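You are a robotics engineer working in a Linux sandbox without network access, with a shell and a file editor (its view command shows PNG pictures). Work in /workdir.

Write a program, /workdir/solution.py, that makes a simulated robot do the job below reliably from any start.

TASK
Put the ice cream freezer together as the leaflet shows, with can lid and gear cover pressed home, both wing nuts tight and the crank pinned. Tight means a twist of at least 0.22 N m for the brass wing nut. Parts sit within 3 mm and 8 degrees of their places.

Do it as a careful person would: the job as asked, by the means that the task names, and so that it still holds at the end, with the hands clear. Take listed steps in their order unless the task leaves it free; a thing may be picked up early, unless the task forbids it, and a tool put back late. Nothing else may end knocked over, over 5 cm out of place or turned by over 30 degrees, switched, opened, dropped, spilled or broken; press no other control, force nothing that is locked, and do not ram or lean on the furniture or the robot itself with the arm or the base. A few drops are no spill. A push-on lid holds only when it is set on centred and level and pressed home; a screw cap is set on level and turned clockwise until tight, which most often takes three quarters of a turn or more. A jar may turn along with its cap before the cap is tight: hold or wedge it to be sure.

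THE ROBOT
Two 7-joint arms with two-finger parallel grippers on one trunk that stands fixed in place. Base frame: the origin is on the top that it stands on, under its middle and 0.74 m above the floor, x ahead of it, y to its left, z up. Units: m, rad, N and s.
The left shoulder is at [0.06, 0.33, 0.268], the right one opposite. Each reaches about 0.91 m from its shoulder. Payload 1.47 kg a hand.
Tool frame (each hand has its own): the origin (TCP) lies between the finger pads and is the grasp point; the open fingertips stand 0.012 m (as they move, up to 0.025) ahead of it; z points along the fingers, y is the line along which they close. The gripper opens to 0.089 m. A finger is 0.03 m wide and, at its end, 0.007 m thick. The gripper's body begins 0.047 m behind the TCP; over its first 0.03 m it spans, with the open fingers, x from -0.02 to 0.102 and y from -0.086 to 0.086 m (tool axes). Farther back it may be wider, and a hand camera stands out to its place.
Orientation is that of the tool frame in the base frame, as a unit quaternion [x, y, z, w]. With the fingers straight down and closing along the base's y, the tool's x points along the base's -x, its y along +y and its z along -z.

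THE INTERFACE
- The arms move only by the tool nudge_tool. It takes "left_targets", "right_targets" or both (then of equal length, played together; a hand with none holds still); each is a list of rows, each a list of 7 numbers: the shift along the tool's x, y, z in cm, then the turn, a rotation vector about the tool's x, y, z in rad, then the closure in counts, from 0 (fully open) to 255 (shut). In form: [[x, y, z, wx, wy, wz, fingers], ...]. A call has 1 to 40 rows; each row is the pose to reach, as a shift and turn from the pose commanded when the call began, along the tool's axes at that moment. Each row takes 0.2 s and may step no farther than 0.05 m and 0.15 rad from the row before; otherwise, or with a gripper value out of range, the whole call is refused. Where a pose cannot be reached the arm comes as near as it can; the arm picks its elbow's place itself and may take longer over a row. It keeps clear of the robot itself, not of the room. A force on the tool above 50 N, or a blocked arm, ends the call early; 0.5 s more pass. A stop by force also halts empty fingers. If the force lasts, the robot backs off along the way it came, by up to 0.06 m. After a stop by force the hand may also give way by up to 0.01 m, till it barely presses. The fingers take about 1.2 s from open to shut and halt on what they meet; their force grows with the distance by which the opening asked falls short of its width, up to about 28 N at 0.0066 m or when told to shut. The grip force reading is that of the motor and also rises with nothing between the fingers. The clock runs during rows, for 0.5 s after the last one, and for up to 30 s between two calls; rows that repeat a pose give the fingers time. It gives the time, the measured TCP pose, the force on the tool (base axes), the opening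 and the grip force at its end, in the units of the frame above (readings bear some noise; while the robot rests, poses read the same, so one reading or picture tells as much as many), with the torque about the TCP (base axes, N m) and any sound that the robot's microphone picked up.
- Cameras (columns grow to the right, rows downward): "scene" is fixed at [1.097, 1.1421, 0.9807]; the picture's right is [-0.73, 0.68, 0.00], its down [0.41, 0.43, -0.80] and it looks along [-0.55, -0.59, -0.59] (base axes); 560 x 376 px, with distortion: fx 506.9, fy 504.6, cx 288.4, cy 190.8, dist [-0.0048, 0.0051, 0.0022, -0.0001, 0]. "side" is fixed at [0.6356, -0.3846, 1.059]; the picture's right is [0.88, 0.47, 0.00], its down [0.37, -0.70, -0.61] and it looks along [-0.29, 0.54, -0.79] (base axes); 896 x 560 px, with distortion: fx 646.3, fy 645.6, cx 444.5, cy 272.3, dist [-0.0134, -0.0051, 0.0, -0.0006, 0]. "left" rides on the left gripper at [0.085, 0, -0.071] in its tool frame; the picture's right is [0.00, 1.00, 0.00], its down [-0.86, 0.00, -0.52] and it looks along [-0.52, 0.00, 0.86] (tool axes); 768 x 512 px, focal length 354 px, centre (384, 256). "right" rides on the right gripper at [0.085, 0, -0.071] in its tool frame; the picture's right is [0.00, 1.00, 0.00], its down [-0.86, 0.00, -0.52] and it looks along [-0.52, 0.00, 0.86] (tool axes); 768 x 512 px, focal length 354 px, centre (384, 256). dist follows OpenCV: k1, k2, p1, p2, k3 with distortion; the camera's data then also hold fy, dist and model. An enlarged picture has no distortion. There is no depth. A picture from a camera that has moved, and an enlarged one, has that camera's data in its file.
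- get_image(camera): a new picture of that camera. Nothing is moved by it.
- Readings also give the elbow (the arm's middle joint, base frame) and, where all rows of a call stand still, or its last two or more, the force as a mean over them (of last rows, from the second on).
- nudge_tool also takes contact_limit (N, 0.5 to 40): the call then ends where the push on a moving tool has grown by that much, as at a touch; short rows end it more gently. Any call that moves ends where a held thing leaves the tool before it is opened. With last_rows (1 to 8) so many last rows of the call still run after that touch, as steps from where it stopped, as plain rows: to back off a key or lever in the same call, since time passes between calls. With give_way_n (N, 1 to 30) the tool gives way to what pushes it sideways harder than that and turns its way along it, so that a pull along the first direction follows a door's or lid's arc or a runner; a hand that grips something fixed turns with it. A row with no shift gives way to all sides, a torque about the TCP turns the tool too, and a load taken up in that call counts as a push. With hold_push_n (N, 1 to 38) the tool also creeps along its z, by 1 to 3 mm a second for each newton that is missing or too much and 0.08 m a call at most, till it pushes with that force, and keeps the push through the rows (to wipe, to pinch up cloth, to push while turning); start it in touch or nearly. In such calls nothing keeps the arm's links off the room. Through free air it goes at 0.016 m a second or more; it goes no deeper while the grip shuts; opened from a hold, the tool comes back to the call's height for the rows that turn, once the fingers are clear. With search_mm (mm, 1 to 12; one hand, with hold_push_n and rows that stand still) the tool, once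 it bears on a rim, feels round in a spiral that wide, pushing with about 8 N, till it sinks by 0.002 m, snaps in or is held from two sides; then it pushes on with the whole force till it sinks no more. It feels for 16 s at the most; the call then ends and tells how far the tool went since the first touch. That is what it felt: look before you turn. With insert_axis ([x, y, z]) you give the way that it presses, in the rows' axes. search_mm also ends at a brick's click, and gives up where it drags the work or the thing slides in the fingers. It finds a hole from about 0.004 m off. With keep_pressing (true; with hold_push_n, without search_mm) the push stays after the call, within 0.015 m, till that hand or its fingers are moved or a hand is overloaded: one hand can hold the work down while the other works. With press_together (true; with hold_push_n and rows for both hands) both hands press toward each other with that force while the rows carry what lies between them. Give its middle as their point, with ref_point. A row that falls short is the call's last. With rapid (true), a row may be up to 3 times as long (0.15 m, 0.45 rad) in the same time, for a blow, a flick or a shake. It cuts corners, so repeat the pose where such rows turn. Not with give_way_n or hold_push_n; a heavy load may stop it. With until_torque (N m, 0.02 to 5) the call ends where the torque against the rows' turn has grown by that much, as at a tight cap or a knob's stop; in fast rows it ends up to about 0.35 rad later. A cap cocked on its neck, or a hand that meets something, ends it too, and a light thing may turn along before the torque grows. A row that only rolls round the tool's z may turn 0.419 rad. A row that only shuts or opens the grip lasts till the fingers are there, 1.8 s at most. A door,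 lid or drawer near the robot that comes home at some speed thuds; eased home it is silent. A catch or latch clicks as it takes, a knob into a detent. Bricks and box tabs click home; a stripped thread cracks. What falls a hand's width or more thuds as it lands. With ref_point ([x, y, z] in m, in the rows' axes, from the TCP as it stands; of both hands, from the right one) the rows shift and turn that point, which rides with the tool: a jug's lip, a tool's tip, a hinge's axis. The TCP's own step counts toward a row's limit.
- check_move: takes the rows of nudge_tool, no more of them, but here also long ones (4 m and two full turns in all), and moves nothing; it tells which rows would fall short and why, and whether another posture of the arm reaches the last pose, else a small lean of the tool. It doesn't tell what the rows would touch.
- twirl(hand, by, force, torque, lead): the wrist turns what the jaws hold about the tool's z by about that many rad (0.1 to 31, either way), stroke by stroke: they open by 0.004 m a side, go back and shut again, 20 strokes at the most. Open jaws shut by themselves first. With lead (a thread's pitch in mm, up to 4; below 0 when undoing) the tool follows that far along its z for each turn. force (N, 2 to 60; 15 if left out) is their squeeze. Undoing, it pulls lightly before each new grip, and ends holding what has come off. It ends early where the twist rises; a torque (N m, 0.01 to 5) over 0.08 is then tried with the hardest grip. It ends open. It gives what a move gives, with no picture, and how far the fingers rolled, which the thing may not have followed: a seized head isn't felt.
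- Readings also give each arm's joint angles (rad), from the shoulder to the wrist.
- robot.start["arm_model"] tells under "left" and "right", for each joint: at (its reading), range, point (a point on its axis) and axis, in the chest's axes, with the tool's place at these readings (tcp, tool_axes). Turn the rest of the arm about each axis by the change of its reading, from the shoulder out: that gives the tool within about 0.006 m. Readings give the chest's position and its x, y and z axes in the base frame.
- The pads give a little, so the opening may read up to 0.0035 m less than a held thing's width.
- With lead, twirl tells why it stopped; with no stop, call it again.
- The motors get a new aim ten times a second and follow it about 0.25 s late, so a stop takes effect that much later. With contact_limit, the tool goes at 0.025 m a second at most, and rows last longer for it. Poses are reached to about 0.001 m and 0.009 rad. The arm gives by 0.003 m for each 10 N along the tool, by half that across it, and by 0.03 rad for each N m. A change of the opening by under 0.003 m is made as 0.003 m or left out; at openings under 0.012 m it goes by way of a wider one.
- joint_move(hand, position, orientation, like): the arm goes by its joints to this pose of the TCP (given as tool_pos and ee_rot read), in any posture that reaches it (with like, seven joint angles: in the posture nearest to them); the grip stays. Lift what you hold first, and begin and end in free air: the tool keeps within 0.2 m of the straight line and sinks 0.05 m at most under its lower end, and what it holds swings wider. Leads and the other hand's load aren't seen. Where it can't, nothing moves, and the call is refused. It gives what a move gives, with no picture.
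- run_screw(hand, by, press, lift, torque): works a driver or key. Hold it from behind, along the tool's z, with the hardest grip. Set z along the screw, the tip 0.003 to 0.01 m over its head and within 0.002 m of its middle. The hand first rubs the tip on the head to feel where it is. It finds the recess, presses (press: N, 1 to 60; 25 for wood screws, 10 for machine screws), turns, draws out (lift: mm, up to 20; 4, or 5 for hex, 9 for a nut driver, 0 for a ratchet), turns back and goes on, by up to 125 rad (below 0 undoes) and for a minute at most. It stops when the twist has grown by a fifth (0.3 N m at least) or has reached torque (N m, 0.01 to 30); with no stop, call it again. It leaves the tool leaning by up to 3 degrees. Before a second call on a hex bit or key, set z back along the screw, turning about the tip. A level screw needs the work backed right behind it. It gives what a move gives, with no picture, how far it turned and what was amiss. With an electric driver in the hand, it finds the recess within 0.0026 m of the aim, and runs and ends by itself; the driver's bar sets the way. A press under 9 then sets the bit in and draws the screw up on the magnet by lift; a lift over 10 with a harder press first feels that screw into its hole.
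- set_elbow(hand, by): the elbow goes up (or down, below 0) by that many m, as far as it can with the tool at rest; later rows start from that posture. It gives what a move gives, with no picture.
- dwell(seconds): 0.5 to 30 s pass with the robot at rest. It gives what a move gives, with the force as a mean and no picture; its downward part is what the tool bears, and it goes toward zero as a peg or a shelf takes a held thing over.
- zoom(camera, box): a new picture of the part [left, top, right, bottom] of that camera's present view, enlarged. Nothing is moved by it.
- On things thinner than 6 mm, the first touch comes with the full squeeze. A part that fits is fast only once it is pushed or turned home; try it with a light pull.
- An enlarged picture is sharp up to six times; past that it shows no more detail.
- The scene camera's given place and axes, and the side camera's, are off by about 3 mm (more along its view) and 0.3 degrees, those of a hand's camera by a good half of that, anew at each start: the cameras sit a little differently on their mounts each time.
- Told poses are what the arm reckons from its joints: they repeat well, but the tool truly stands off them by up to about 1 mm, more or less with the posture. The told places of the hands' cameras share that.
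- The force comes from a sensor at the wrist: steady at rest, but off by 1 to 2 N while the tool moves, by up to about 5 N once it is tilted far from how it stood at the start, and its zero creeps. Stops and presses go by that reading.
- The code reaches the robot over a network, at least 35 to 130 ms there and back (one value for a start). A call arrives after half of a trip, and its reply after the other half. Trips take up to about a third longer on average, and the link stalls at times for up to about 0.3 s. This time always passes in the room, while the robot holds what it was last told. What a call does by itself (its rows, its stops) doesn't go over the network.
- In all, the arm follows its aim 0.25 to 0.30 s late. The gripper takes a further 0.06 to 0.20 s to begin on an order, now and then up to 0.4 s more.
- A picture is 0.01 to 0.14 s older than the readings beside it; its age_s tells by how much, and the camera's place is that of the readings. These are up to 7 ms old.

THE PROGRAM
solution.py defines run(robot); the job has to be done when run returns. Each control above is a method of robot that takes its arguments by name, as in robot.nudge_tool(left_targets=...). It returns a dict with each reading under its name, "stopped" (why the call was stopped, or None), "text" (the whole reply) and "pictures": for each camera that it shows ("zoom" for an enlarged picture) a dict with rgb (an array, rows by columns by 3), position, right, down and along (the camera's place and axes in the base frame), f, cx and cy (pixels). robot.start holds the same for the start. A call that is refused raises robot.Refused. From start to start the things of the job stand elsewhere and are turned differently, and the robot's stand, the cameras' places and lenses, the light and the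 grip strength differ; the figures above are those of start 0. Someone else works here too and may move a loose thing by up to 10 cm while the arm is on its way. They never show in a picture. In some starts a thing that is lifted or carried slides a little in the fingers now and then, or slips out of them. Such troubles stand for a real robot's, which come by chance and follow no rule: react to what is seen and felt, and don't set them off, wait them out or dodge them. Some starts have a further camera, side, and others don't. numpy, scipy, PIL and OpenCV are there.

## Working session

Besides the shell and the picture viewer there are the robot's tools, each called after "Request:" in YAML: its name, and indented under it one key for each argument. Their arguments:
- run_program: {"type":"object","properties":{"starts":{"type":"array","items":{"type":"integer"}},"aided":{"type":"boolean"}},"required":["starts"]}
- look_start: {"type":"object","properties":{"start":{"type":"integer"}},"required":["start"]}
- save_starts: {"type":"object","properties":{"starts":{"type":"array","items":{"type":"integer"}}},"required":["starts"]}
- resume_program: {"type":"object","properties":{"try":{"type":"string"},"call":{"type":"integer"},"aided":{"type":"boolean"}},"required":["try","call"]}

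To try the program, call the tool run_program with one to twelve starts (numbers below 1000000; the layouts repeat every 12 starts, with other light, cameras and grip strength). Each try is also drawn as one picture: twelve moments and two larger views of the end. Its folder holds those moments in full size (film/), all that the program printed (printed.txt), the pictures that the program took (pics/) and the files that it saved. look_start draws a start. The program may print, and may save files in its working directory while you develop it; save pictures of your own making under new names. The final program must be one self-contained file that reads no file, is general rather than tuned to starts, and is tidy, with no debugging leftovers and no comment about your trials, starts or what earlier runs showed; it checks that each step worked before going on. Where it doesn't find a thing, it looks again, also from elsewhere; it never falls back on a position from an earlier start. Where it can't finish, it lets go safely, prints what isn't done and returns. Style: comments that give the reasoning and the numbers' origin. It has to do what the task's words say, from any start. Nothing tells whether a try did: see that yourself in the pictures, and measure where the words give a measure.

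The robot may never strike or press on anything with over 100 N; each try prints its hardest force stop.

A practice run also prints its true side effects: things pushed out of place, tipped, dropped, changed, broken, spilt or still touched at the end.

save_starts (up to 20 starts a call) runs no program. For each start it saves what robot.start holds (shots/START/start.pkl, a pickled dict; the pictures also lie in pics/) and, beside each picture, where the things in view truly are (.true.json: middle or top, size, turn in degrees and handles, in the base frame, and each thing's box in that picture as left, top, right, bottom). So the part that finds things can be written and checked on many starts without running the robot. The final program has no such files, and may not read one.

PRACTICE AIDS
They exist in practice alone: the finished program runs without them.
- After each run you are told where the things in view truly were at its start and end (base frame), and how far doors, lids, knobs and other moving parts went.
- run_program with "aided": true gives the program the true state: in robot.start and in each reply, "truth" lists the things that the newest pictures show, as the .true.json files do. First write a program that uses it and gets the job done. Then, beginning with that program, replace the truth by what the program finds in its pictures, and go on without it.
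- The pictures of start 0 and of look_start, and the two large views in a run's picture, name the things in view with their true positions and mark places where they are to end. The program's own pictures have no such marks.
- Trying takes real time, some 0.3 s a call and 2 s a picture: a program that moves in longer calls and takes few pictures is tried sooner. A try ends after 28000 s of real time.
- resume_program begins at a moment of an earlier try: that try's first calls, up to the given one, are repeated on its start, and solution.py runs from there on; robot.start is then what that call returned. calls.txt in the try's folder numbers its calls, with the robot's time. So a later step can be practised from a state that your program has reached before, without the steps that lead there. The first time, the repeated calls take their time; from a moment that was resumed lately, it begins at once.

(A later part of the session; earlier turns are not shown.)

```bash
cd /workdir && cat src/g_plan.py src/i_work.py
```

```text
# ---------------------------------------------------------------------------
# Planning: which hand takes a part how, and where it changes its grip
# ---------------------------------------------------------------------------

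BACK = .07          # from this far behind a grip the camera has it in the middle of its picture

# One arm's visit to a pose of the part: from posture, the tool goes straight to tool.
Visit = namedtuple('Visit', 'cost arm grip posture tool')


def best(visits):
    return min(filter(None, visits), key=lambda visit: visit.cost, default=None)


def cheapest(ways):
    return min(ways, key=lambda way: way[0], default=None)


class Planner:
    """Plans the moves of one part among the things as they stand now."""

    def __init__(self, job, name):
        self.job, self.name = job, name
        self.part, self.shape = PARTS[name], SHAPES[name]
        self.rooms = {arm: arm.room([name], parked=True) for arm in job.arms}
        self.known = {}

    def _visit(self, arm, grip, tool, spare, way_in, picking, least=.0005, stroke=0.0):
        """The empty hand comes or goes along its own z, the full one along way_in, at least least off all things."""
        room = self.rooms[arm]
        empty = [tool @ move(z=-BACK), tool]
        full = [tool, move(*way_in) @ tool]
        turning = [tool @ turn(EZ * stroke * share) for share in (0, .5, 1)] if stroke else [tool]
        shut = room.holding(grip.width)
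        if shut.hand_gap([tool], -.001)[0] < 0:
            return None
        # The table's height is known better than any thing's place, hence 0.012 m to its credit.
        wide = room.holding(grip.width + spare)
        gap = min(wide.hand_gap(line(empty, .012, 1) + line(turning, 1, .3), -.012).min(),
                  shut.hand_gap(line(full, .012, 1), -.012).min())
        if gap < least:
            return None
        poses = empty + full[1:] if picking else full[::-1] + turning[1:] + [turning[-1] @ move(z=-.05)]
        found = wide.postures(poses, arm.joints)
        if found is None:
            return None
        # What has gone wrong before is tried again only for want of anything else.
        failures = sum(arm is other and norm(rotvec(inv(tool) @ T)) < .3 and norm(tool[:3, 3] - T[:3, 3]) < .03
                       for other, T in self.job.failures)
        return Visit(found[0] + grip.cost + 3 * max(1 - gap / .012, 0) ** 2 + 10 * failures, arm, grip, found[1], tool)

    def take(self, arm, grip, T):
        way_out = self.job.way_out(self.name, T)
        return best(self._visit(arm, grip, T @ twin @ grip.pose, grip.spare, way_out, True) for twin in self.part.twins)

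    def _eased(self, T, grip):
        """The tool's pose for letting go of the part at T. With a flat hand, one that rights itself is left tilted."""
        tool = T @ grip.pose
        lean = math.acos(np.clip(-tool[2, 2], -1, 1))
        if T[2, 2] < .99 or lean < 55 * DEG:
            return tool
        away = unit(tool[:3, 2] * (1, 1, 0))
        corners = apply(T, self.shape.corners)
        foot = ((corners[corners[:, 2] < .001] - T[:3, 3]) @ away).max()
        tilt = min(self.part.rights * DEG, lean - 40 * DEG)
        return displaced(tool, np.r_[0, 0, 0, tilt * np.cross(EZ, away)], T[:3, 3] + foot * away)

    def lay(self, arm, grip, T):
        """Setting the part down on the table at T."""
        room = self.rooms[arm].holding(grip.width, self.shape, inv(grip.pose))
        tools = [self._eased(T @ twin, grip) for twin in self.part.twins[::6 if self.part.twins is ROUND else 1]]
        return best(self._visit(arm, grip, tool, grip.spare, .04 * EZ, False, least=.008)
                    for tool in tools if room.hand_gap([tool], -1)[0] > .008)

    def seat(self, arm, grip):
        """Fitting the part."""
        base = self.job.places[self.part.base]
        stroke = math.pi if self.name in NUTS else 0.0
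        return best(self._visit(arm, grip, base @ T @ grip.pose, .003, base[:3, :3] @ self.part.way_in, False, stroke=stroke)
                    for T in self.part.seats)

    def _once(self, method, *arguments):
        key = method, *(x.tobytes() if isinstance(x, np.ndarray) else x for x in arguments)
            self.known[key] = method(*arguments)

    def stops(self, T):
        """Poses on the table at which the part may wait for a new grip: where it lay, at T, then on open spots."""
        here = apply(T, self.shape.middle) * (1, 1, 0)
        poses = [yaw @ move(*-apply(rest, self.shape.middle) * (1, 1, 0)) @ rest for yaw in turns(12) for rest in self.part.rests]
        poses.sort(key=lambda pose: norm(rotvec(pose @ inv(T))))
        return [move(*spot) @ pose for spot in [here] + self.job.spots(self.name, here) for pose in poses]

    def hops(self, T, count):
        """The cheapest way found from T to the seat in count hops: (cost, first take, its end), or None."""
        pairs = [(arm, grip) for arm in self.job.arms for grip in self.part.grips]
        if count > 1:
            return self.relay(list(filter(None, (self._once(self.take, *pair, T) for pair in pairs))), count)
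        ends = filter(None, (self._once(self.seat, arm, grip) for arm, grip in pairs if grip.final))
        both = [(self._once(self.take, end.arm, end.grip, T), end) for end in ends]
        return cheapest((take.cost + end.cost, take, None) for take, end in both if take)

    def relay(self, takes, count):
        """The same for a way that begins with one of the takes and ends its first hop on the table."""
        ways, takes = [], sorted(takes, key=lambda take: take.cost)[:8]
        for stop in self.waiting if takes else ():
            for take in takes:
                end = self._once(self.lay, take.arm, take.grip, stop)
                rest = end and self._once(self.hops, stop, count - 1)
                if rest:
                    # The grips that cannot fit the part are the least secure, so their ways should be short.
                    far = norm(end.tool[:3, 3] - take.tool[:3, 3]) + .15 * norm(rotvec(inv(end.tool) @ take.tool))
                    ways.append((take.cost + end.cost + rest[0] + 6 * far, take, stop))
                if end:
                    break
            if len(ways) >= (8 if count == self.depth else 2):
                break
        return cheapest(ways)

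    def plan(self):
        """The first hop of a good way: its cost, how to take the part, and where to set it down (None: its seat)."""
        T, ways = self.job.places[self.name], []
        self.waiting = self.stops(T)
        if any(self._once(self.seat, arm, grip) for arm in self.job.arms for grip in self.part.grips if grip.final):
            for self.depth in (1, 2, 3):
                ways += filter(None, [self.hops(T, self.depth)])
                if ways and cheapest(ways)[0] < 5 * self.depth + 6:
                    break
        return cheapest(ways)

    def put_by(self, arm, grip):
        """Where to set down the part that arm holds in this grip: best where it can go on from, else anywhere."""
        self.waiting = self.stops(arm.source)
        for self.depth in (2, 3):
            way = self.relay([Visit(0, arm, grip, arm.joints, arm.pose)], self.depth)
            if way:
                return way[2]
        for stop in self.waiting:
            if self._once(self.lay, arm, grip, stop):
                return stop
        raise Trouble(f'the {self.name} cannot be set down as it is held')

    # -- measuring ---------------------------------------------------------

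    def measure(self, arm, name, guess, views, spread, **options):
        """Fit a standing thing's shape to views (each with the tool's pose); returns its pose and the fit's quality."""
        T, quality = fit(SHAPES[name], guess, [view.among(arm.things(tool, name)) for view, tool in views], spread, **options)
        return T, quality.max(initial=0)

    def snap(self, arm, points, rim=.006):
        """A view for measuring, with the tool's pose. After a move the arm settles by another half mm."""
        if self.moved:
            self.call('dwell', seconds=.5)
        return arm.picture(points, rim), arm.pose

    def refine(self, arm, name, guess, views, shift):
        """Measure a thing that may be off by shift; returns its pose and the quality (some 0.7 if right, 0.3 if wrong)."""
        if abs(lowest(name, guess)) < .003:
            guess = resting(name, guess)[0]
        spin = 1e-4 if PARTS[name].twins is ROUND and guess[2, 2] > .9 else .06
        T, quality = self.measure(arm, name, guess, views, (shift, shift, .0007, .01, .01, spin))
        if quality < .6 and name not in self.assembly:      # it may have rocked over, or lean on something
            tilted, better = self.measure(arm, name, guess, views, (shift, shift, .003, .17, .17, 2 * spin))
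            if better > quality + .12:
                return tilted, better
        return T, quality

    def locate(self, arm, name, shift=.003):
        """Measure a standing thing from where the hand is."""
        view = self.snap(arm, apply(self.places[name], SHAPES[name].corners), .003 + 3 * shift)
        T, quality = self.refine(arm, name, self.places[name], [view], shift)
        if quality < .33:
            raise Lost(name)
        self.note(name, T)

    def inspect(self, arm):
        """Measure how the held part sits between the fingers; returns whether it could be made out."""
        name, tool = arm.held, arm.pose
        view = arm.picture(apply(tool @ arm.hold, SHAPES[name].corners)).among(arm.things(tool, name))
        pads, rated = .01 * EZ, []
        # Most often it has hardly stirred; a slide or a swing has to earn belief by a better fit.
        for swung, slide, swing, doubt in [(0, .0006, .015, 0), (0, .003, .08, .03)] + [
                (swung, .004, .08, .15) for swung in (.18, -.18, .36, -.36, .54, -.54)]:
            if swung and max(rated)[0] > .45:
                break
            guess = displaced(arm.hold, np.r_[0, 0, 0, swung * EY], pads)
            T, quality = fit(SHAPES[name], tool @ guess, [view], (slide, .0005, slide, .02, swing, .02),
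                             axes=tool[:3, :3], pivot=apply(inv(guess), pads))
            rated.append((quality[0] - doubt, len(rated), T))
        if max(rated)[0] > .25:
            arm.hold = inv(tool) @ max(rated)[2]
        return max(rated)[0] > .25

    def vantages(self, arm, name, marks):
        """Two poses near the tool's from which the camera sees the marks well, and from different sides."""
        start, room = arm.aim, arm.room()
        points = np.concatenate(marks)
        options = []
        for tilt in (0, -.5, .5):           # a hand that leans far has to be righted for the look
            if tilt and max(option[0] for option in options) > .15:
                break
            for shift in np.mgrid[-2:3, -2:3, 0:2].reshape(3, -1).T * .04:
                tool = move(*shift) @ start @ turn(EY * tilt)
                view = arm.view(tool)
                seen = view.sees(points, arm.things(tool, None))
                rays = points - view.eye
                options.append((np.mean(seen * np.minimum(.13 / norm(rays), 1)) - .3 * norm(shift), unit(rays), tool))
        chosen = []
        for _ in range(2):
            def merit(option):
                apart = norm(np.cross(option[1], chosen[0][1])).mean() if chosen else 1
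                return option[0] * min(apart, .5)
            for option in sorted(options, key=merit, reverse=True)[:25]:
                way = [chosen[0][2] if chosen else start, option[2], start]
                if (room.hand_gap(line(way, .015, .1)).min() > min(.008, room.hand_gap([start])[0] - .002)
                        and room.postures([start] + way, arm.joints, arm.joints)):
                    chosen.append(option)
                    break
            if not chosen:
                return [start]
        return [option[2] for option in chosen]

    def sight(self, arm, name, marks, more=()):
        """Measure a fitted thing round its marks with this arm, so that the arm's own errors cancel."""
        start = arm.aim
        groups = [apply(self.places[name], mark) for mark in marks] + list(more)
        views = []
        for tool in self.vantages(arm, name, groups):
            arm.glide(tool)
            views += [self.snap(arm, group) for group in groups if arm.view(tool).sees(group, arm.things(tool, None)).mean() > .2]
        arm.glide(start)
        spin = 1e-4 if PARTS[name].twins is ROUND else .02
        for shift in (.002, .006):
            T, quality = self.measure(arm, name, self.places[name], views, (shift, shift, .001, .003, .003, spin),
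                                      pivot=np.concatenate(marks).mean(0))
            if quality > .4 or not views:   # out of this hand's view, it is taken as it was last seen
                self.note(name, T)
                return views
        raise Lost(name)

    # -- handling ----------------------------------------------------------

    def fetch(self, name, visit):
        """Take a thing as the visit plans it, after two looks on the way down."""
        arm, grip = visit.arm, visit.grip
        relative = inv(self.places[name]) @ visit.tool
        self.failures.append((arm, visit.tool))             # until it has worked
        arm.jaws(grip.width + grip.spare)
        arm.travel(visit.posture)
        self.locate(arm, name, .005)
        tool, room = self.places[name] @ relative, arm.room([name])
        if (norm(np.cross(tool[:3, 1], visit.tool[:3, 1])) > .2 or room.hand_gap([tool], -.002)[0] < 0
                or not room.postures([arm.pose, tool], arm.joints, arm.joints)):
            raise Trouble(f'the {name} lies otherwise than was thought')
        arm.glide(tool @ move(z=-.035))
        self.locate(arm, name)
        tool = self.places[name] @ relative
        tool = move(z=max(.001 - Room.height(hand_balls(grip.width), tool), 0)) @ tool
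        arm.glide(tool, step=.004, contact_limit=6)
        if norm(arm.pose[:3, 3] - tool[:3, 3]) > .003:
            raise Trouble(f'the fingers meet something beside the {name}')
        arm.jaws(0)
        if not -.0045 < arm.width - grip.width < .003:
            arm.jaws(grip.width + grip.spare)
            raise Trouble(f'the fingers miss the {name}')
        arm.held, arm.hold, arm.grip, arm.source = name, inv(arm.pose) @ self.places[name], grip, self.places[name]
        self.failures.pop()

    def lift(self, arm):
        arm.glide(move(*self.way_out(arm.held, arm.source)) @ arm.aim, step=.01)
        self.inspect(arm)

    def release(self, arm, spare):
        """Open the fingers by spare and draw them back."""
        self.places[arm.held], arm.held = arm.pose @ arm.hold, None
        arm.jaws(arm.grip.width + spare)
        arm.glide(arm.aim @ move(z=-.02), step=.005)
        arm.glide(arm.aim @ move(z=.02 - BACK))

    def as_held(self, arm):
        return Grip(inv(arm.hold), arm.grip.width, arm.grip.spare, arm.grip.final, 0)

    def lay(self, arm, stop=None):
        """Set the held part down on the table, at the pose stop if it can be done as it is held."""
        name, grip = arm.held, self.as_held(arm)
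        planner = Planner(self, name)
        if stop is None or not planner.lay(arm, grip, stop):
            stop = planner.put_by(arm, grip)
        visit = planner.lay(arm, grip, stop)
        goal = visit.tool @ arm.hold
        arm.travel(visit.posture)
        self.inspect(arm)
        tool = goal @ inv(arm.hold)
        arm.glide(move(z=.006) @ tool, step=.015)
        arm.glide(move(z=-.003) @ tool, step=.001, contact_limit=3)
        self.release(arm, grip.spare)
        self.places[name] = stop
        self.locate(arm, name)

    def recover(self, trouble):
        """After a trouble, draw empty hands back from whatever they are near, and mark what is lost."""
        print(f'{trouble}; trying again')
        for arm in self.arms:
            back = [arm.pose, arm.pose @ move(z=-.05)]
            room = arm.room()
            if not arm.held and room.hand_gap(back[:1])[0] < .04 and room.hand_gap(back[1:])[0] > 0:
                arm.glide(back[1], step=.01, contact_limit=15)
        if isinstance(trouble, Lost):
            if trouble.name not in self.assembly:
                self.lost[trouble.name] = self.places.pop(trouble.name)
            if trouble.name in self.assembly or self.over_tub(self.lost[trouble.name]):
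                top = 'frame' if 'frame' in self.assembly else 'tub'        # the frame hides much of the tub
                self.lost = {top: self.places[top], **self.lost}
```

```bash
cd /workdir && cat src/h_job.py
```

```text
# ---------------------------------------------------------------------------
# The job
# ---------------------------------------------------------------------------

# Points on the table and camera places from which each hand sees its half of the reachable table.
LOOKOUTS = {'right': [((.33, -.1), (.4, -.17, .55)), ((.15, .1), (.24, .05, .55)), ((.38, .2), (.45, .15, .58))],
            'left': [((.45, .42), (.45, .42, .52)), ((.22, .62), (.28, .64, .5))]}


class Job:
    def __init__(self, robot):
        self.robot, self.state = robot, robot.start
        self.moved = False                  # whether the last call moved an arm
        self.snaps = 0                      # how many push fits were heard to go home
        self.places = {}                    # the poses of the things
        self.lost = {}                      # the last poses of things that have to be looked for
        self.assembly = ['tub']             # the tub and what is fitted to it
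        self.failures = []                  # arms with the tool poses at which something went wrong
        self.ahead = None                   # the level direction away from the wall
        self.wall = [(EX, -.14)]            # until it is known, nothing low goes far behind the feet
        self.table = None
        self.arms = self.left, self.right = Arm(self, 'left'), Arm(self, 'right')
        self.left.other, self.right.other = self.right, self.left

    def call(self, name, **arguments):
        try:
            reply = getattr(self.robot, name)(**arguments)
        except self.robot.Refused as refusal:
            raise Trouble(f'the robot refuses a call: {refusal}') from None
        if 'left_tool_pos' in reply:
            self.state = reply
        self.moved = name in ('joint_move', 'nudge_tool')
        self.snaps += any(row.startswith('heard') and 'snap' in row for row in reply['text'].splitlines())
        return reply

    # -- what is known of the scene ----------------------------------------

    def note(self, name, T):
        """Note a thing's pose. What is fitted together moves along, level."""
        if name in self.assembly and name in self.places:
            before = self.places[name]
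            step = np.r_[T[:3, 3] - before[:3, 3], rotvec(T @ inv(before)) * EZ]
            for other in self.assembly:
                self.places[other] = displaced(self.places[other], step, before[:3, 3])
        # A round part that has fallen over is reckoned with its x side up, as its grips are.
        if PARTS[name].twins is ROUND and abs(T[2, 2]) < .9:
            T = T @ turn(EZ * math.atan2(T[2, 1], T[2, 0]))
        self.places[name] = T

    def take_stock(self):
        """Work out from the things' places where there is table, and where the wall may be."""
        if self.ahead is None:              # the tub is set out square to the table
            self.ahead = unit(self.places['tub'][:3, 0] * (1, 1, 0))
        feet = [arm.chain.foot for arm in self.arms]
        self.table = Delaunay(np.array([T[:3, 3] for T in self.places.values()] + feet)[:, :2])
        # The wall is behind both the leaflet's stand and the arms' feet.
        backs = [self.ahead @ foot - .07 for foot in feet]
        if 'leaflet' in self.places:
            backs.append((apply(self.places['leaflet'], [(-.193, y, 0) for y in (-.21, .21)]) @ self.ahead).min())
        self.wall = [(self.ahead, min(backs))]

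    def spots(self, name, near, count=5):
        """Open spots on the table, in easy reach."""
        grid = np.mgrid[-.2:.9:.02, -.6:.9:.02, 0:1].reshape(3, -1).T
        grid = grid[self.table.find_simplex(grid[:, :2]) >= 0]
        things = np.concatenate([apply(T, SHAPES[other].cloud()[0][::5]) for other, T in self.places.items()
                                 if other != name] + [TRUNK[:5, :3]]) * (1, 1, 0)
        free = cKDTree(things).query(grid)[0] - SHAPES[name].radius
        reach = np.min([norm(grid - arm.chain.foot) for arm in self.arms], 0)
        merit = np.minimum(free, .1) - .5 * np.clip(np.abs(reach - .38) - .08, 0, 1) - .12 * norm(grid - near)
        merit[(free < .02) | (reach < .2)] = -9
        spots = []
        while len(spots) < count and merit.max() > -9:
            spots.append(grid[merit.argmax()])
            merit[norm(grid - spots[-1]) < .12] = -9
        return spots

    def off_seat(self, name, T):
        """How far a part at T is before its seat along its way in, how far beside that way, and how far askew."""
        part = PARTS[name]
        T, middle = inv(self.places[part.base]) @ T, SHAPES[name].middle
        off, way = apply(T, middle) - apply(part.seats[0], middle), unit(part.way_in)
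        askew = norm(rotvec(T)) if len(part.seats) == 1 else math.acos(np.clip(T[2, 2], -1, 1))
        return off @ way, norm(np.cross(off, way)), askew

    def seated(self, name):
        """Whether a part sits in its place. Fully in, it has a mm of play; the rest is for the measure's errors."""
        short, beside, askew = self.off_seat(name, self.places[name])
        return abs(short) < .0025 and beside < .0035 and askew < 6 * DEG

    def way_out(self, name, T):
        """The shift that frees a part at T: up from the table, or back out of its seat."""
        part = PARTS[name]
        if part.base in self.places:
            short, beside, _ = self.off_seat(name, T)
            if beside < .02 and -.01 < short < norm(part.way_in):
                return self.places[part.base][:3, :3] @ (part.way_in - short * unit(part.way_in))
        return .04 * EZ

    def choose_rests(self, swing=0.0):
        """Waiting postures: upper arm upright, hand high on the arm's own side.

        The shoulders bulge on one side. The left one's bulge points off the tub; swing turns them further.
        """
        for arm in self.arms:
            mirror = arm.chain.mirror
            out = heading(self.ahead) - mirror * 60 * DEG if arm is self.left else -30 * DEG
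            shoulder = heading(self.places['tub'][:3, 3] - arm.chain.foot) - 10 * DEG if arm is self.left else out
            for angle in (shoulder, shoulder + swing):
                rest = np.array([mirror * angle, -.15, mirror * (out - angle), 1.6, 0, 1.5, 0])
                if angle == shoulder or (abs(rest[2]) < 2.9 and arm.room().arm_gap(rest[None])[0] > .005):
                    arm.rest = rest

    def park(self, arm):
        if np.abs(arm.joints - arm.rest).max() > .15:
            arm.travel(arm.rest)

    # -- finding things ----------------------------------------------------

    def fixed_views(self):
        """Enlarged quarters of the fixed cameras' pictures; unlike the whole ones they are undistorted."""
        views = []
        for camera in sorted(set(self.robot.start['pictures']) - {'left', 'right'}):
            height, width = self.robot.start['pictures'][camera]['rgb'].shape[:2]
            for u, v in ((0, 0), (.45, 0), (0, .45), (.45, .45)):
                window = [int(x) for x in (u * width, v * height, (u + .55) * width, (v + .55) * height)]
                view = View(self.call('zoom', camera=camera, box=window)['pictures']['zoom'])
                # From over a metre away, 3 mm and 0.3 degrees put things some 8 mm off.
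                view.robot, view.trust = np.r_[TRUNK, self.left.body(), self.right.body()], .2
                views.append(view)
        return views

    def face(self, arm, point, eye):
        """Bring the hand's camera to eye, looking at point; returns whether the arm can get there."""
        along = unit(np.subtract(point, eye))
        camera = move(*eye) @ turn(np.cross(-EZ, along) / np.sinc(math.acos(-along[2]) / math.pi)) @ turn(EX * math.pi)
        room = arm.room() if arm.held else arm.room().holding(OPEN)
        tools = [camera @ roll @ inv(arm.mount) for roll in turns(8)]
        found = [room.postures([tool], arm.joints) for tool in tools if room.hand_gap([tool])[0] > .03]
        for _, posture, _ in sorted(filter(None, found), key=lambda found: found[0])[:2]:
            if arm.room().route(arm.joints, posture):
                arm.travel(posture)
                if not arm.held and arm.width < OPEN - .003:
                    arm.jaws(OPEN)
                return True
        return False

    def look_round(self, arm):
        return [arm.picture() for point, eye in LOOKOUTS[arm.side] if self.face(arm, (*point, 0), eye)]

    def candidates(self, name, views, low=(-.2, -.6), high=(.9, .9), level=0.0, doubt=1.0):
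        """Where the views show a thing that rests at the height level, the likeliest pose first.

        With a doubt under 1, finds pass that only a closer look can settle.
        """
        shape, part = SHAPES[name], PARTS[name]
        own = (self.assembly if name in self.assembly else [name]) + [arm.held for arm in self.arms]
        things = [(SHAPES[other], T) for other, T in self.places.items() if other not in own]
        taken = [apply(T, other.middle) for other, T in things if other.radius < .07] + [9 * EZ]
        rests = [move(z=self.places[name][2, 3])] if name in self.assembly[1:] else [move(z=level) @ T for T in part.rests]
        views = [view.among(things) for view in views]
        shift, rated = max(shape.radius / 22, .004), []
        # What has fallen onto the tub lies on rims and brackets of several heights.
        spread = (shift, shift, .007, .12, .12, .08) if level else (shift, shift, .001, .01, .01, .08)
        for score, T in search(shape, rests, part.twins, views, low, high):
            if score > doubt * LEAST[name] and norm(apply(T, shape.middle) - taken).min() > .02:
                some = clearest(shape, T, views, 3)
                T, quality = fit(shape, T, some, spread, count=120)
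                paint = max(painted(shape, T, some), painted(shape, T, views))      # glare may bleach the nearest
                if some and quality.mean() > .25 and (paint > .45 * doubt or name == 'block'):
                    rated.append((score / 2 + quality.mean() + paint, T))
        poses = [T for _, T in sorted(rated, key=lambda pair: -pair[0])]
        if name == 'tub':                   # only its pad tells its two ways round apart
            poses = [max((T @ twin for twin in turns(2)), key=lambda T: painted(Shape(('steel', PAD)), T, views)) for T in poses]
        return poses

    def detect(self, name, views, *area, **options):
        """Search the views for a thing and note its place; returns whether it was found."""
        for T in self.candidates(name, views, *area, **options):
            self.note(name, T)
            return True
        return False

    def survey(self):
        """Find the things, and draw the tub away from the left arm before that arm stirs."""
        for arm in self.arms:
            arm.calibrate()
        views = self.fixed_views() + [arm.picture() for arm in self.arms] + self.look_round(self.right)
        for name in LEAST:
            self.detect(name, views)
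        if 'tub' not in self.places:
            self.find('tub')
        self.take_stock()
        views = [view.among([(SHAPES['tub'], self.places['tub'])]) for view in views]
        self.make_room()
        self.choose_rests()
        self.park(self.right)
        views += self.look_round(self.left)
        # With all views the search is made afresh; a first find stays only if its place is left over.
        first, self.places = self.places, {'tub': self.places['tub']}
        for name in list(LEAST)[1:]:
            self.detect(name, views)
        for name, T in first.items():
            if name not in self.places and all(norm(T[:3, 3] - U[:3, 3]) > .025 for U in self.places.values()):
                self.places[name] = T
        self.lost = {name: None for name in ORDER if name not in self.places}
        self.take_stock()

    def find(self, name):
        """Look for a thing in its seat if it was over that, round its last place, then all over the table."""
        last = self.lost.get(name)
        near = last is not None and (self.find_in_seat(name, last) or self.find_near(name, last))
        if not near and not self.find_anywhere(name):
            raise Gone(f'the {name} is not to be seen')
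        self.lost.pop(name, None)

    def by_distance(self, point):
        return sorted(self.arms, key=lambda arm: norm(arm.pose[:3, 3] - point))

    def over_tub(self, T):
        """Whether something at T is where it may touch the tub's top or fall onto it."""
        return T[2, 3] > .02 and norm(T[:2, 3] - self.places['tub'][:2, 3]) < .2

    def find_in_seat(self, name, last):
        part = PARTS[name]
        if name in self.assembly:
            return self.examine(name, [last])
        if part.base not in self.assembly or not self.over_tub(last):
            return False
        seats = part.seats[:max(len(part.seats) // len(part.twins), 1)]
        return self.examine(name, [self.places[part.base] @ move(*unit(part.way_in) * short) @ T
                                   for T in seats for short in (0, min(part.entry, .008))])

    def find_near(self, name, last):
        """Look from more and more sides; what is moved by a hand or falls mostly stays within 0.2 m."""
        middle, views = apply(last, SHAPES[name].middle) * (1, 1, 0), []
        levels = [0, RIM] if name not in self.assembly and self.over_tub(last) else [0]
        height = .36 + (RIM if name in self.assembly else SHAPES[name].middle[2] + levels[-1] / 2)
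        for arm in self.by_distance(middle):
            self.park(arm.other)
            for side in (0, -EX, -EY, EX, EY):
                if self.face(arm, middle, middle + .13 * side + height * EZ):
                    views.append(arm.picture())
                    for level in levels if len(views) > 1 else ():
                        found = self.candidates(name, views[-3:], middle - .2, middle + .2, level)
                        if found and self.examine(name, found[:1]):
                            return True
        return False

    def find_anywhere(self, name):
        views = self.fixed_views()
        for arm in self.arms:
            self.park(arm.other)
            views += self.look_round(arm)
        tried = []
        for T in self.candidates(name, views, doubt=.7):
            if len(tried) < 4 and all(norm(T[:3, 3] - U[:3, 3]) > SHAPES[name].radius for U in tried):
                if self.examine(name, [T]):
                    return True
                tried.append(T)
        return False

    def close_views(self, name, T):
        """An arm and its two close views of a thing at T, from different sides."""
        shape = SHAPES[name]
        middle = apply(T, shape.middle)
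        open_side = heading(middle - self.places.get('tub', T)[:3, 3])
        for arm in self.by_distance(middle):
            self.park(arm.other)
            views = []
            for side in (30, -30, 90, -90, 150, -150):
                eye = middle + (.17 + 1.2 * shape.radius) * unit(.45 * turn(EZ * (open_side + side * DEG))[:3, 0] + EZ)
                if len(views) < 2 and self.face(arm, middle, eye):
                    views.append(self.snap(arm, apply(T, shape.corners), .025))
            if views:
                break
        return arm, views

    def examine(self, name, guesses):
        """Look closely whether a thing lies as one of the guesses has it, and note how; returns whether it does."""
        arm, views = self.close_views(name, guesses[0])
        if views and name not in self.assembly and abs(lowest(name, guesses[0])) < .003:
            middle = apply(guesses[0], SHAPES[name].middle)
            guesses = guesses + self.candidates(name, [view for view, _ in views], middle - .025, middle + .025)[:1]
        T, quality = max((self.refine(arm, name, T, views, .003) for T in guesses), key=lambda found: found[1])
        if quality > .4:
            self.note(name, T)
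        return quality > .4

    # -- making room -------------------------------------------------------

    def make_room(self):
        """Slide the tub by its rim to where both studs can be worked on."""
        arm, goal = self.right, self.tub_move()
        for _ in range(3):
            now = self.places['tub']
            if np.allclose(now, goal):
                return
            planner = Planner(self, 'tub')
            both = [(planner.take(arm, grip, now), planner.take(arm, grip, goal)) for grip in planner.part.grips]
            visit = best(a._replace(cost=a.cost + b.cost) for a, b in both if a and b)
            if visit is None:
                return
            try:
                self.fetch('tub', visit)
                arm.glide(goal @ inv(arm.hold), step=.004, spin=.03, contact_limit=25)
                self.release(arm, visit.grip.spare)
                self.locate(arm, 'tub', .005)
                return
            except Trouble as trouble:
                self.recover(trouble)
                if 'tub' in self.lost:
                    self.find('tub')
                if norm(self.places['tub'][:3, 3] - now[:3, 3]) > .05:      # then it was not the robot's doing
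                    goal = self.tub_move()

    def tub_move(self):
        """Where the tub should stand so that the shoulders and a turning hand clear its studs.

        The shoulder's bulge sweeps 0.135 m round the foot at a wing nut's height, and the wings
        add 0.024 m. The move stays within the 0.05 m and 30 degrees that count as in place.
        """
        tub, feet = self.places['tub'], np.array([arm.chain.foot for arm in self.arms])
        others = {name: apply(T, SHAPES[name].cloud()[0]) for name, T in self.places.items() if name != 'tub'}
        points = np.concatenate([*others.values(), [9 * EX]])
        # The tub's wall widens by 1 in 15 from a radius of 0.083 m.
        walls = .083 + points[:, 2] / 15
        handles = np.array([apply(T, PARTS[name].grips[0].pose[:3, 3] if name == 'dasher' else SHAPES[name].middle)
                            for name, T in self.places.items() if name in ORDER] + [9 * EX])

        def rate(step, spin):
            T = move(*step) @ tub @ turn(EZ * spin)
            gaps = [(norm((points - tub[:3, 3] - share * step)[:, :2]) - walls).min() for share in (0, .5, 1)]
            ends = apply(T, [(-.106, 0, 0), (.106, 0, 0), (0, .14, 0)])
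            tight = np.clip((.168, .168, .19) - norm(ends[:, None] - feet).min(1), 0, 1).sum()
            crowded = np.clip(.17 - norm((handles - T[:3, 3])[:, :2]), 0, 1)
            effort = .05 * norm(step) + .01 * abs(spin) + .008 * bool(norm(step) or spin)
            return tight + 6 * crowded @ crowded + effort + (min(gaps) < min(.008, gaps[0])), T

        rated = [rate(size * T[:3, 0], spin * DEG) for size in (0, .015, .03, .042) for T in turns(18 if size else 1)
                 for spin in (0, -12, 12, -24, 24)]
        goals = [T for cost, T in sorted(rated, key=lambda pair: pair[0])[:30] if cost < 1]
        return next((T for T in goals if self.nuts_in_reach(T)), goals[0])

    def nuts_in_reach(self, tub):
        """Whether a hand could turn each of the nuts, were the tub at that pose."""
        trial = copy.copy(self)
        trial.places = {name: T for name, T in self.places.items() if name not in ORDER}
        trial.places.update(tub=tub, frame=tub @ PARTS['frame'].seats[0])
        trial.arms = trial.left, trial.right = copy.copy(self.left), copy.copy(self.right)
        for arm, other in zip(trial.arms, trial.arms[::-1]):
            arm.job, arm.other = trial, other
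        trial.choose_rests()
        return all(any(Planner(trial, name).seat(arm, PARTS[name].grips[0]) for arm in trial.arms) for name in NUTS)
```

```bash
cd /workdir && cat src/j_fit.py
```

```text
    # -- fitting -----------------------------------------------------------

    def line_up(self, arm, visit):
        """Bring the held part before its seat and measure both.

        Returns the seat, the way out of it and how far the dasher's shaft leans off that way.
        """
        part = PARTS[arm.held]
        relative = inv(self.places[part.base]) @ visit.tool @ inv(visit.grip.pose)
        arm.travel(visit.posture)
        views = self.sight(arm, part.base, part.marks, [apply(self.places['dasher'], SHAFT_END)] if part.threaded else [])
        base, lean = self.places[part.base], np.zeros(3)
        seat = base @ relative
        if part.threaded:
            self.places['dasher'], _ = self.measure(arm, 'dasher', self.places['dasher'], views,
                                                    (.0007, .0007, .0005, .012, .012, .02), pivot=0 * EZ)
            lean = (apply(self.places['dasher'], SHAFT_END.mean(0)) - seat[:3, 3]) * (1, 1, 0)
        return seat, base[:3, :3] @ unit(part.way_in), lean

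    def insert(self, arm, seat, way, lean):
        """Move the held part into its seat until it touches; returns how far it is short of it."""
        part = PARTS[arm.held]
        entry = part.entry

        def tool(short):
            # Once the shaft is 5 mm in the hole, the part draws it to the middle.
            return move(*way * short + lean * np.interp(entry - short, (.005, .012), (1, 0))) @ seat @ inv(arm.hold)

        arm.glide(tool(entry + .012), spin=.06)
        self.inspect(arm)
        arm.glide(tool(entry + .004), step=.003, spin=.02)
        shorts = [entry + .004]
        while shorts[-1] > -.006:           # slowly wherever it may touch
            shorts.append(shorts[-1] - (.004 if .022 < shorts[-1] < entry - .018 else .0012))

        def left():
            return way @ ((arm.pose @ arm.hold)[:3, 3] - seat[:3, 3])

        rows, felt = [tool(short) for short in shorts], False
        for _ in range(12):
            before = left()
            arm.play(rows, contact_limit=5)
            stuck = left() > before - .0003
            if stuck and not felt and left() > part.slack:      # it may be further in than it seems
                self.inspect(arm)
            if left() < part.slack or (stuck and felt):
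                break
            if stuck:                       # it stands on a rim, so the hand feels round for the hole
                felt = True
                arm.play([arm.aim] * 3, hold_push_n=7, search_mm=3, insert_axis=(-way @ arm.aim[:3, :3]).tolist())
            # A chamfer has pushed the hand aside; going on from there follows it.
            rows = line([arm.aim, move(*-way * (left() + .004)) @ arm.aim], .0012, 1)
        return left()

    def press(self, arm, snaps):
        """Press a lid or cover home; returns whether it holds. Push fits take up to 35 N."""
        arm.play([arm.aim] * 15, hold_push_n=38)
        if self.snaps == snaps:             # the arm gives 0.3 mm a newton, so this adds some 7 N
            arm.play([arm.aim @ move(z=.002 * k / 4) for k in (1, 2, 3, 4, 4, 4)])
        arm.glide(arm.aim @ move(z=-.001))
        if self.snaps > snaps:
            return True
        # Unheard, it is tried with a pull that is less than the 5 N that may undo it.
        down = arm.pose
        arm.glide(down, step=.002)
        arm.glide(move(z=.004) @ down, step=.0005, contact_limit=3.5)
        holds = arm.force[2] < -3
        arm.glide(down, step=.001)
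        return holds

    def stroke(self, arm, axis, sweep, drift, step):
        """Turn the gripped nut clockwise by sweep about the upright through axis; returns whether it gets tight."""
        start, zero, done, easing = arm.aim, arm.read('ft_torque')[2], 0.0, 0

        def turned(T, angle):
            return displaced(T, np.r_[0, 0, 0, -angle * EZ], axis)

        # Rows may turn 0.419 rad if they only roll round the tool's z, and else 0.15 rad.
        step = step if start[2, 2] < -.9999 else min(step, .13)
        while done < sweep - .05:
            before = arm.aim
            if easing:
                # On its seat the twist grows by some 1.2 N m a rad. Small steps keep the tub from turning along.
                twist = arm.play([turned(before, .035)] * 3)[f'{arm.side}_ft_torque'][2] - zero
                if twist > TIGHT:
                    return True
                easing -= twist < .1
            else:
                angles = np.linspace(done, sweep, int((sweep - done) / step) + 2)[1:]
                rows = [move(*drift * (math.cos(done) - math.cos(a)) / 2) @ turned(before, a - done) for a in angles]
                if not arm.play(rows, hold_push_n=3, until_torque=.1)['stopped']:
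                    return False
                easing = 8
            done += max((heading(before[:3, 0]) - heading(arm.aim[:3, 0]) + 1) % (2 * math.pi) - 1, .02)
        return False

    def screw(self, arm, name):
        """Turn a nut down its stud until it is tight, by half turns that begin as the hand stands now."""
        shape, grip = SHAPES[name], PARTS[name].grips[0]
        posture, yaw, drift = arm.joints, heading(arm.aim[:3, 0]), np.zeros(3)
        gripped = bool(arm.held)
        if gripped:
            self.places[name], arm.held = arm.pose @ arm.hold, None
        for _ in range(24):                 # it has 8 mm to go, at 0.7 mm a stroke
            nut, skip = self.places[name], 0.0
            if not gripped:
                # The fingers close between the wings if these are within 25 degrees of straight.
                skip = (yaw - heading(nut[:3, 0]) + .42) % math.pi - .42
                skip = skip if skip > .42 else 0.0
                tool, goal = move(*nut[:3, 3]) @ turn(EZ * yaw) @ grip.pose, posture
                for angle in np.linspace(0, skip, 8):
                    goal = arm.chain.solve(tool @ turn(EZ * angle), goal[None], 8)[0][0]
                arm.swing(arm.joints, goal)
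                arm.jaws(0)
            before, short = arm.pose, self.off_seat(name, nut)[0]
            tight = self.stroke(arm, nut[:3, 3], math.pi - skip, drift, .35 if short > .0025 else .12)
            if tight and short > .004:      # crossed on the thread: half a turn back frees it
                arm.glide(*(between(arm.aim, before, share) for share in (.5, 1)))
                tight = False
            pull = arm.force
            self.places[name] = displaced(nut, np.r_[0, 0, -.0005, rotvec(arm.pose @ inv(before)) * EZ], nut[:3, 3])
            arm.jaws(WINGS_CLEAR)
            # What pulled sideways at this stroke's end is allowed for in the next, at 0.2 mm a newton.
            drift, gripped = drift + (pull - arm.force) * (1, 1, 0) * .0002, False
            view = self.snap(arm, apply(self.places[name], shape.corners))
            nut, quality = self.measure(arm, name, self.places[name], [view], (.0005, .0005, .0012, .005, .005, .25))
            if quality < .3:
                raise Lost(name)
            self.places[name] = nut
            if tight:
                arm.glide(arm.aim @ move(z=-BACK))
                return
        raise Trouble(f'the {name} does not get tight')

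    def rejoin(self, name):
        """Go on with a nut that is on its stud."""
        grip, planner = PARTS[name].grips[0], Planner(self, name)
        visit = best(planner.seat(arm, grip) for arm in self.arms)
        if visit is None:
            raise Trouble(f'no hand can reach the {name}')
        arm = visit.arm
        self.park(arm.other)
        arm.jaws(WINGS_CLEAR)
        arm.travel(visit.posture)
        self.locate(arm, name)
        arm.glide(move(*self.places[name][:3, 3]) @ turn(EZ * heading(visit.tool[:3, 0])) @ grip.pose, step=.004, contact_limit=6)
        self.screw(arm, name)

    def mount(self, arm):
        """Fit the held part and let go of it; returns False if it has to be taken anew for that."""
        name, part = arm.held, PARTS[arm.held]
        for _ in range(3):
            visit = arm.grip.final and Planner(self, name).seat(arm, self.as_held(arm))
            if not visit:
                return False
            self.failures.append((arm, visit.tool))         # until it has worked
            seat, way, lean = self.line_up(arm, visit)
            snaps = self.snaps
            short = self.insert(arm, seat, way, lean)
            if short < part.slack and (name not in PRESSED or self.press(arm, snaps)):
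                self.failures.pop()
                if name in NUTS:
                    self.screw(arm, name)
                else:
                    self.release(arm, .006)
                return True
            print(f'the {name} does not go home; trying again')
            arm.glide(move(*way * (norm(part.way_in) - short)) @ arm.aim, step=.004)
        return False

    def plan(self, name):
        """How to take a part and where to, if need be with the waiting arm's shoulder turned out of the way."""
        for swing in (0, -70, 90):
            self.choose_rests(swing * DEG)
            way = Planner(self, name).plan()
            if way:
                return way[1:]
        raise Trouble(f'no hand can take the {name} to its place')

    def advance(self, name):
        """Bring a part on by one hop; returns whether it is fitted now."""
        for other in [other for other in self.lost if other == name or other in self.assembly]:
            self.find(other)
        arm, stop = next((arm for arm in self.arms if arm.held), None), None
        if arm is None:
            short, beside, askew = self.off_seat(name, self.places[name])
            if name in NUTS and short < PARTS[name].slack and beside < .003 and askew < 8 * DEG:
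                self.rejoin(name)
                return self.seated(name)
            if name not in PRESSED and self.seated(name):
                return True
            take, stop = self.plan(name)
            arm = take.arm
            self.park(arm.other)
            self.fetch(name, take)
            self.lift(arm)
        self.park(arm.other)
        if stop is not None or not self.mount(arm):
            self.lay(arm, stop)
            return False
        self.locate(arm, name)
        return self.seated(name)

    def install(self, name):
        patience = 12
        while patience > 0:
            patience -= 1
            try:
                if self.advance(name):
                    self.assembly.append(name)
                    return
            except Trouble as trouble:
                patience -= 5 * isinstance(trouble, Gone)       # a third search of the table would show no more
                self.recover(trouble)
        raise Trouble(f'the {name} cannot be fitted')

    def stand_clear(self):
        """Put down what is in a hand, and bring both arms to rest."""
        for arm in self.arms:
            try:
                if arm.held:
                    self.lay(arm)
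                self.park(arm)
            except Trouble as trouble:
                print(trouble)


def run(robot):
    job = Job(robot)
    try:
        job.survey()
        for name in ORDER:
            job.install(name)
        print('the freezer is put together')
    except Trouble as trouble:
        print(f'{trouble}; not fitted:', ', '.join(name for name in ORDER if name not in job.assembly))
    job.stand_clear()
```

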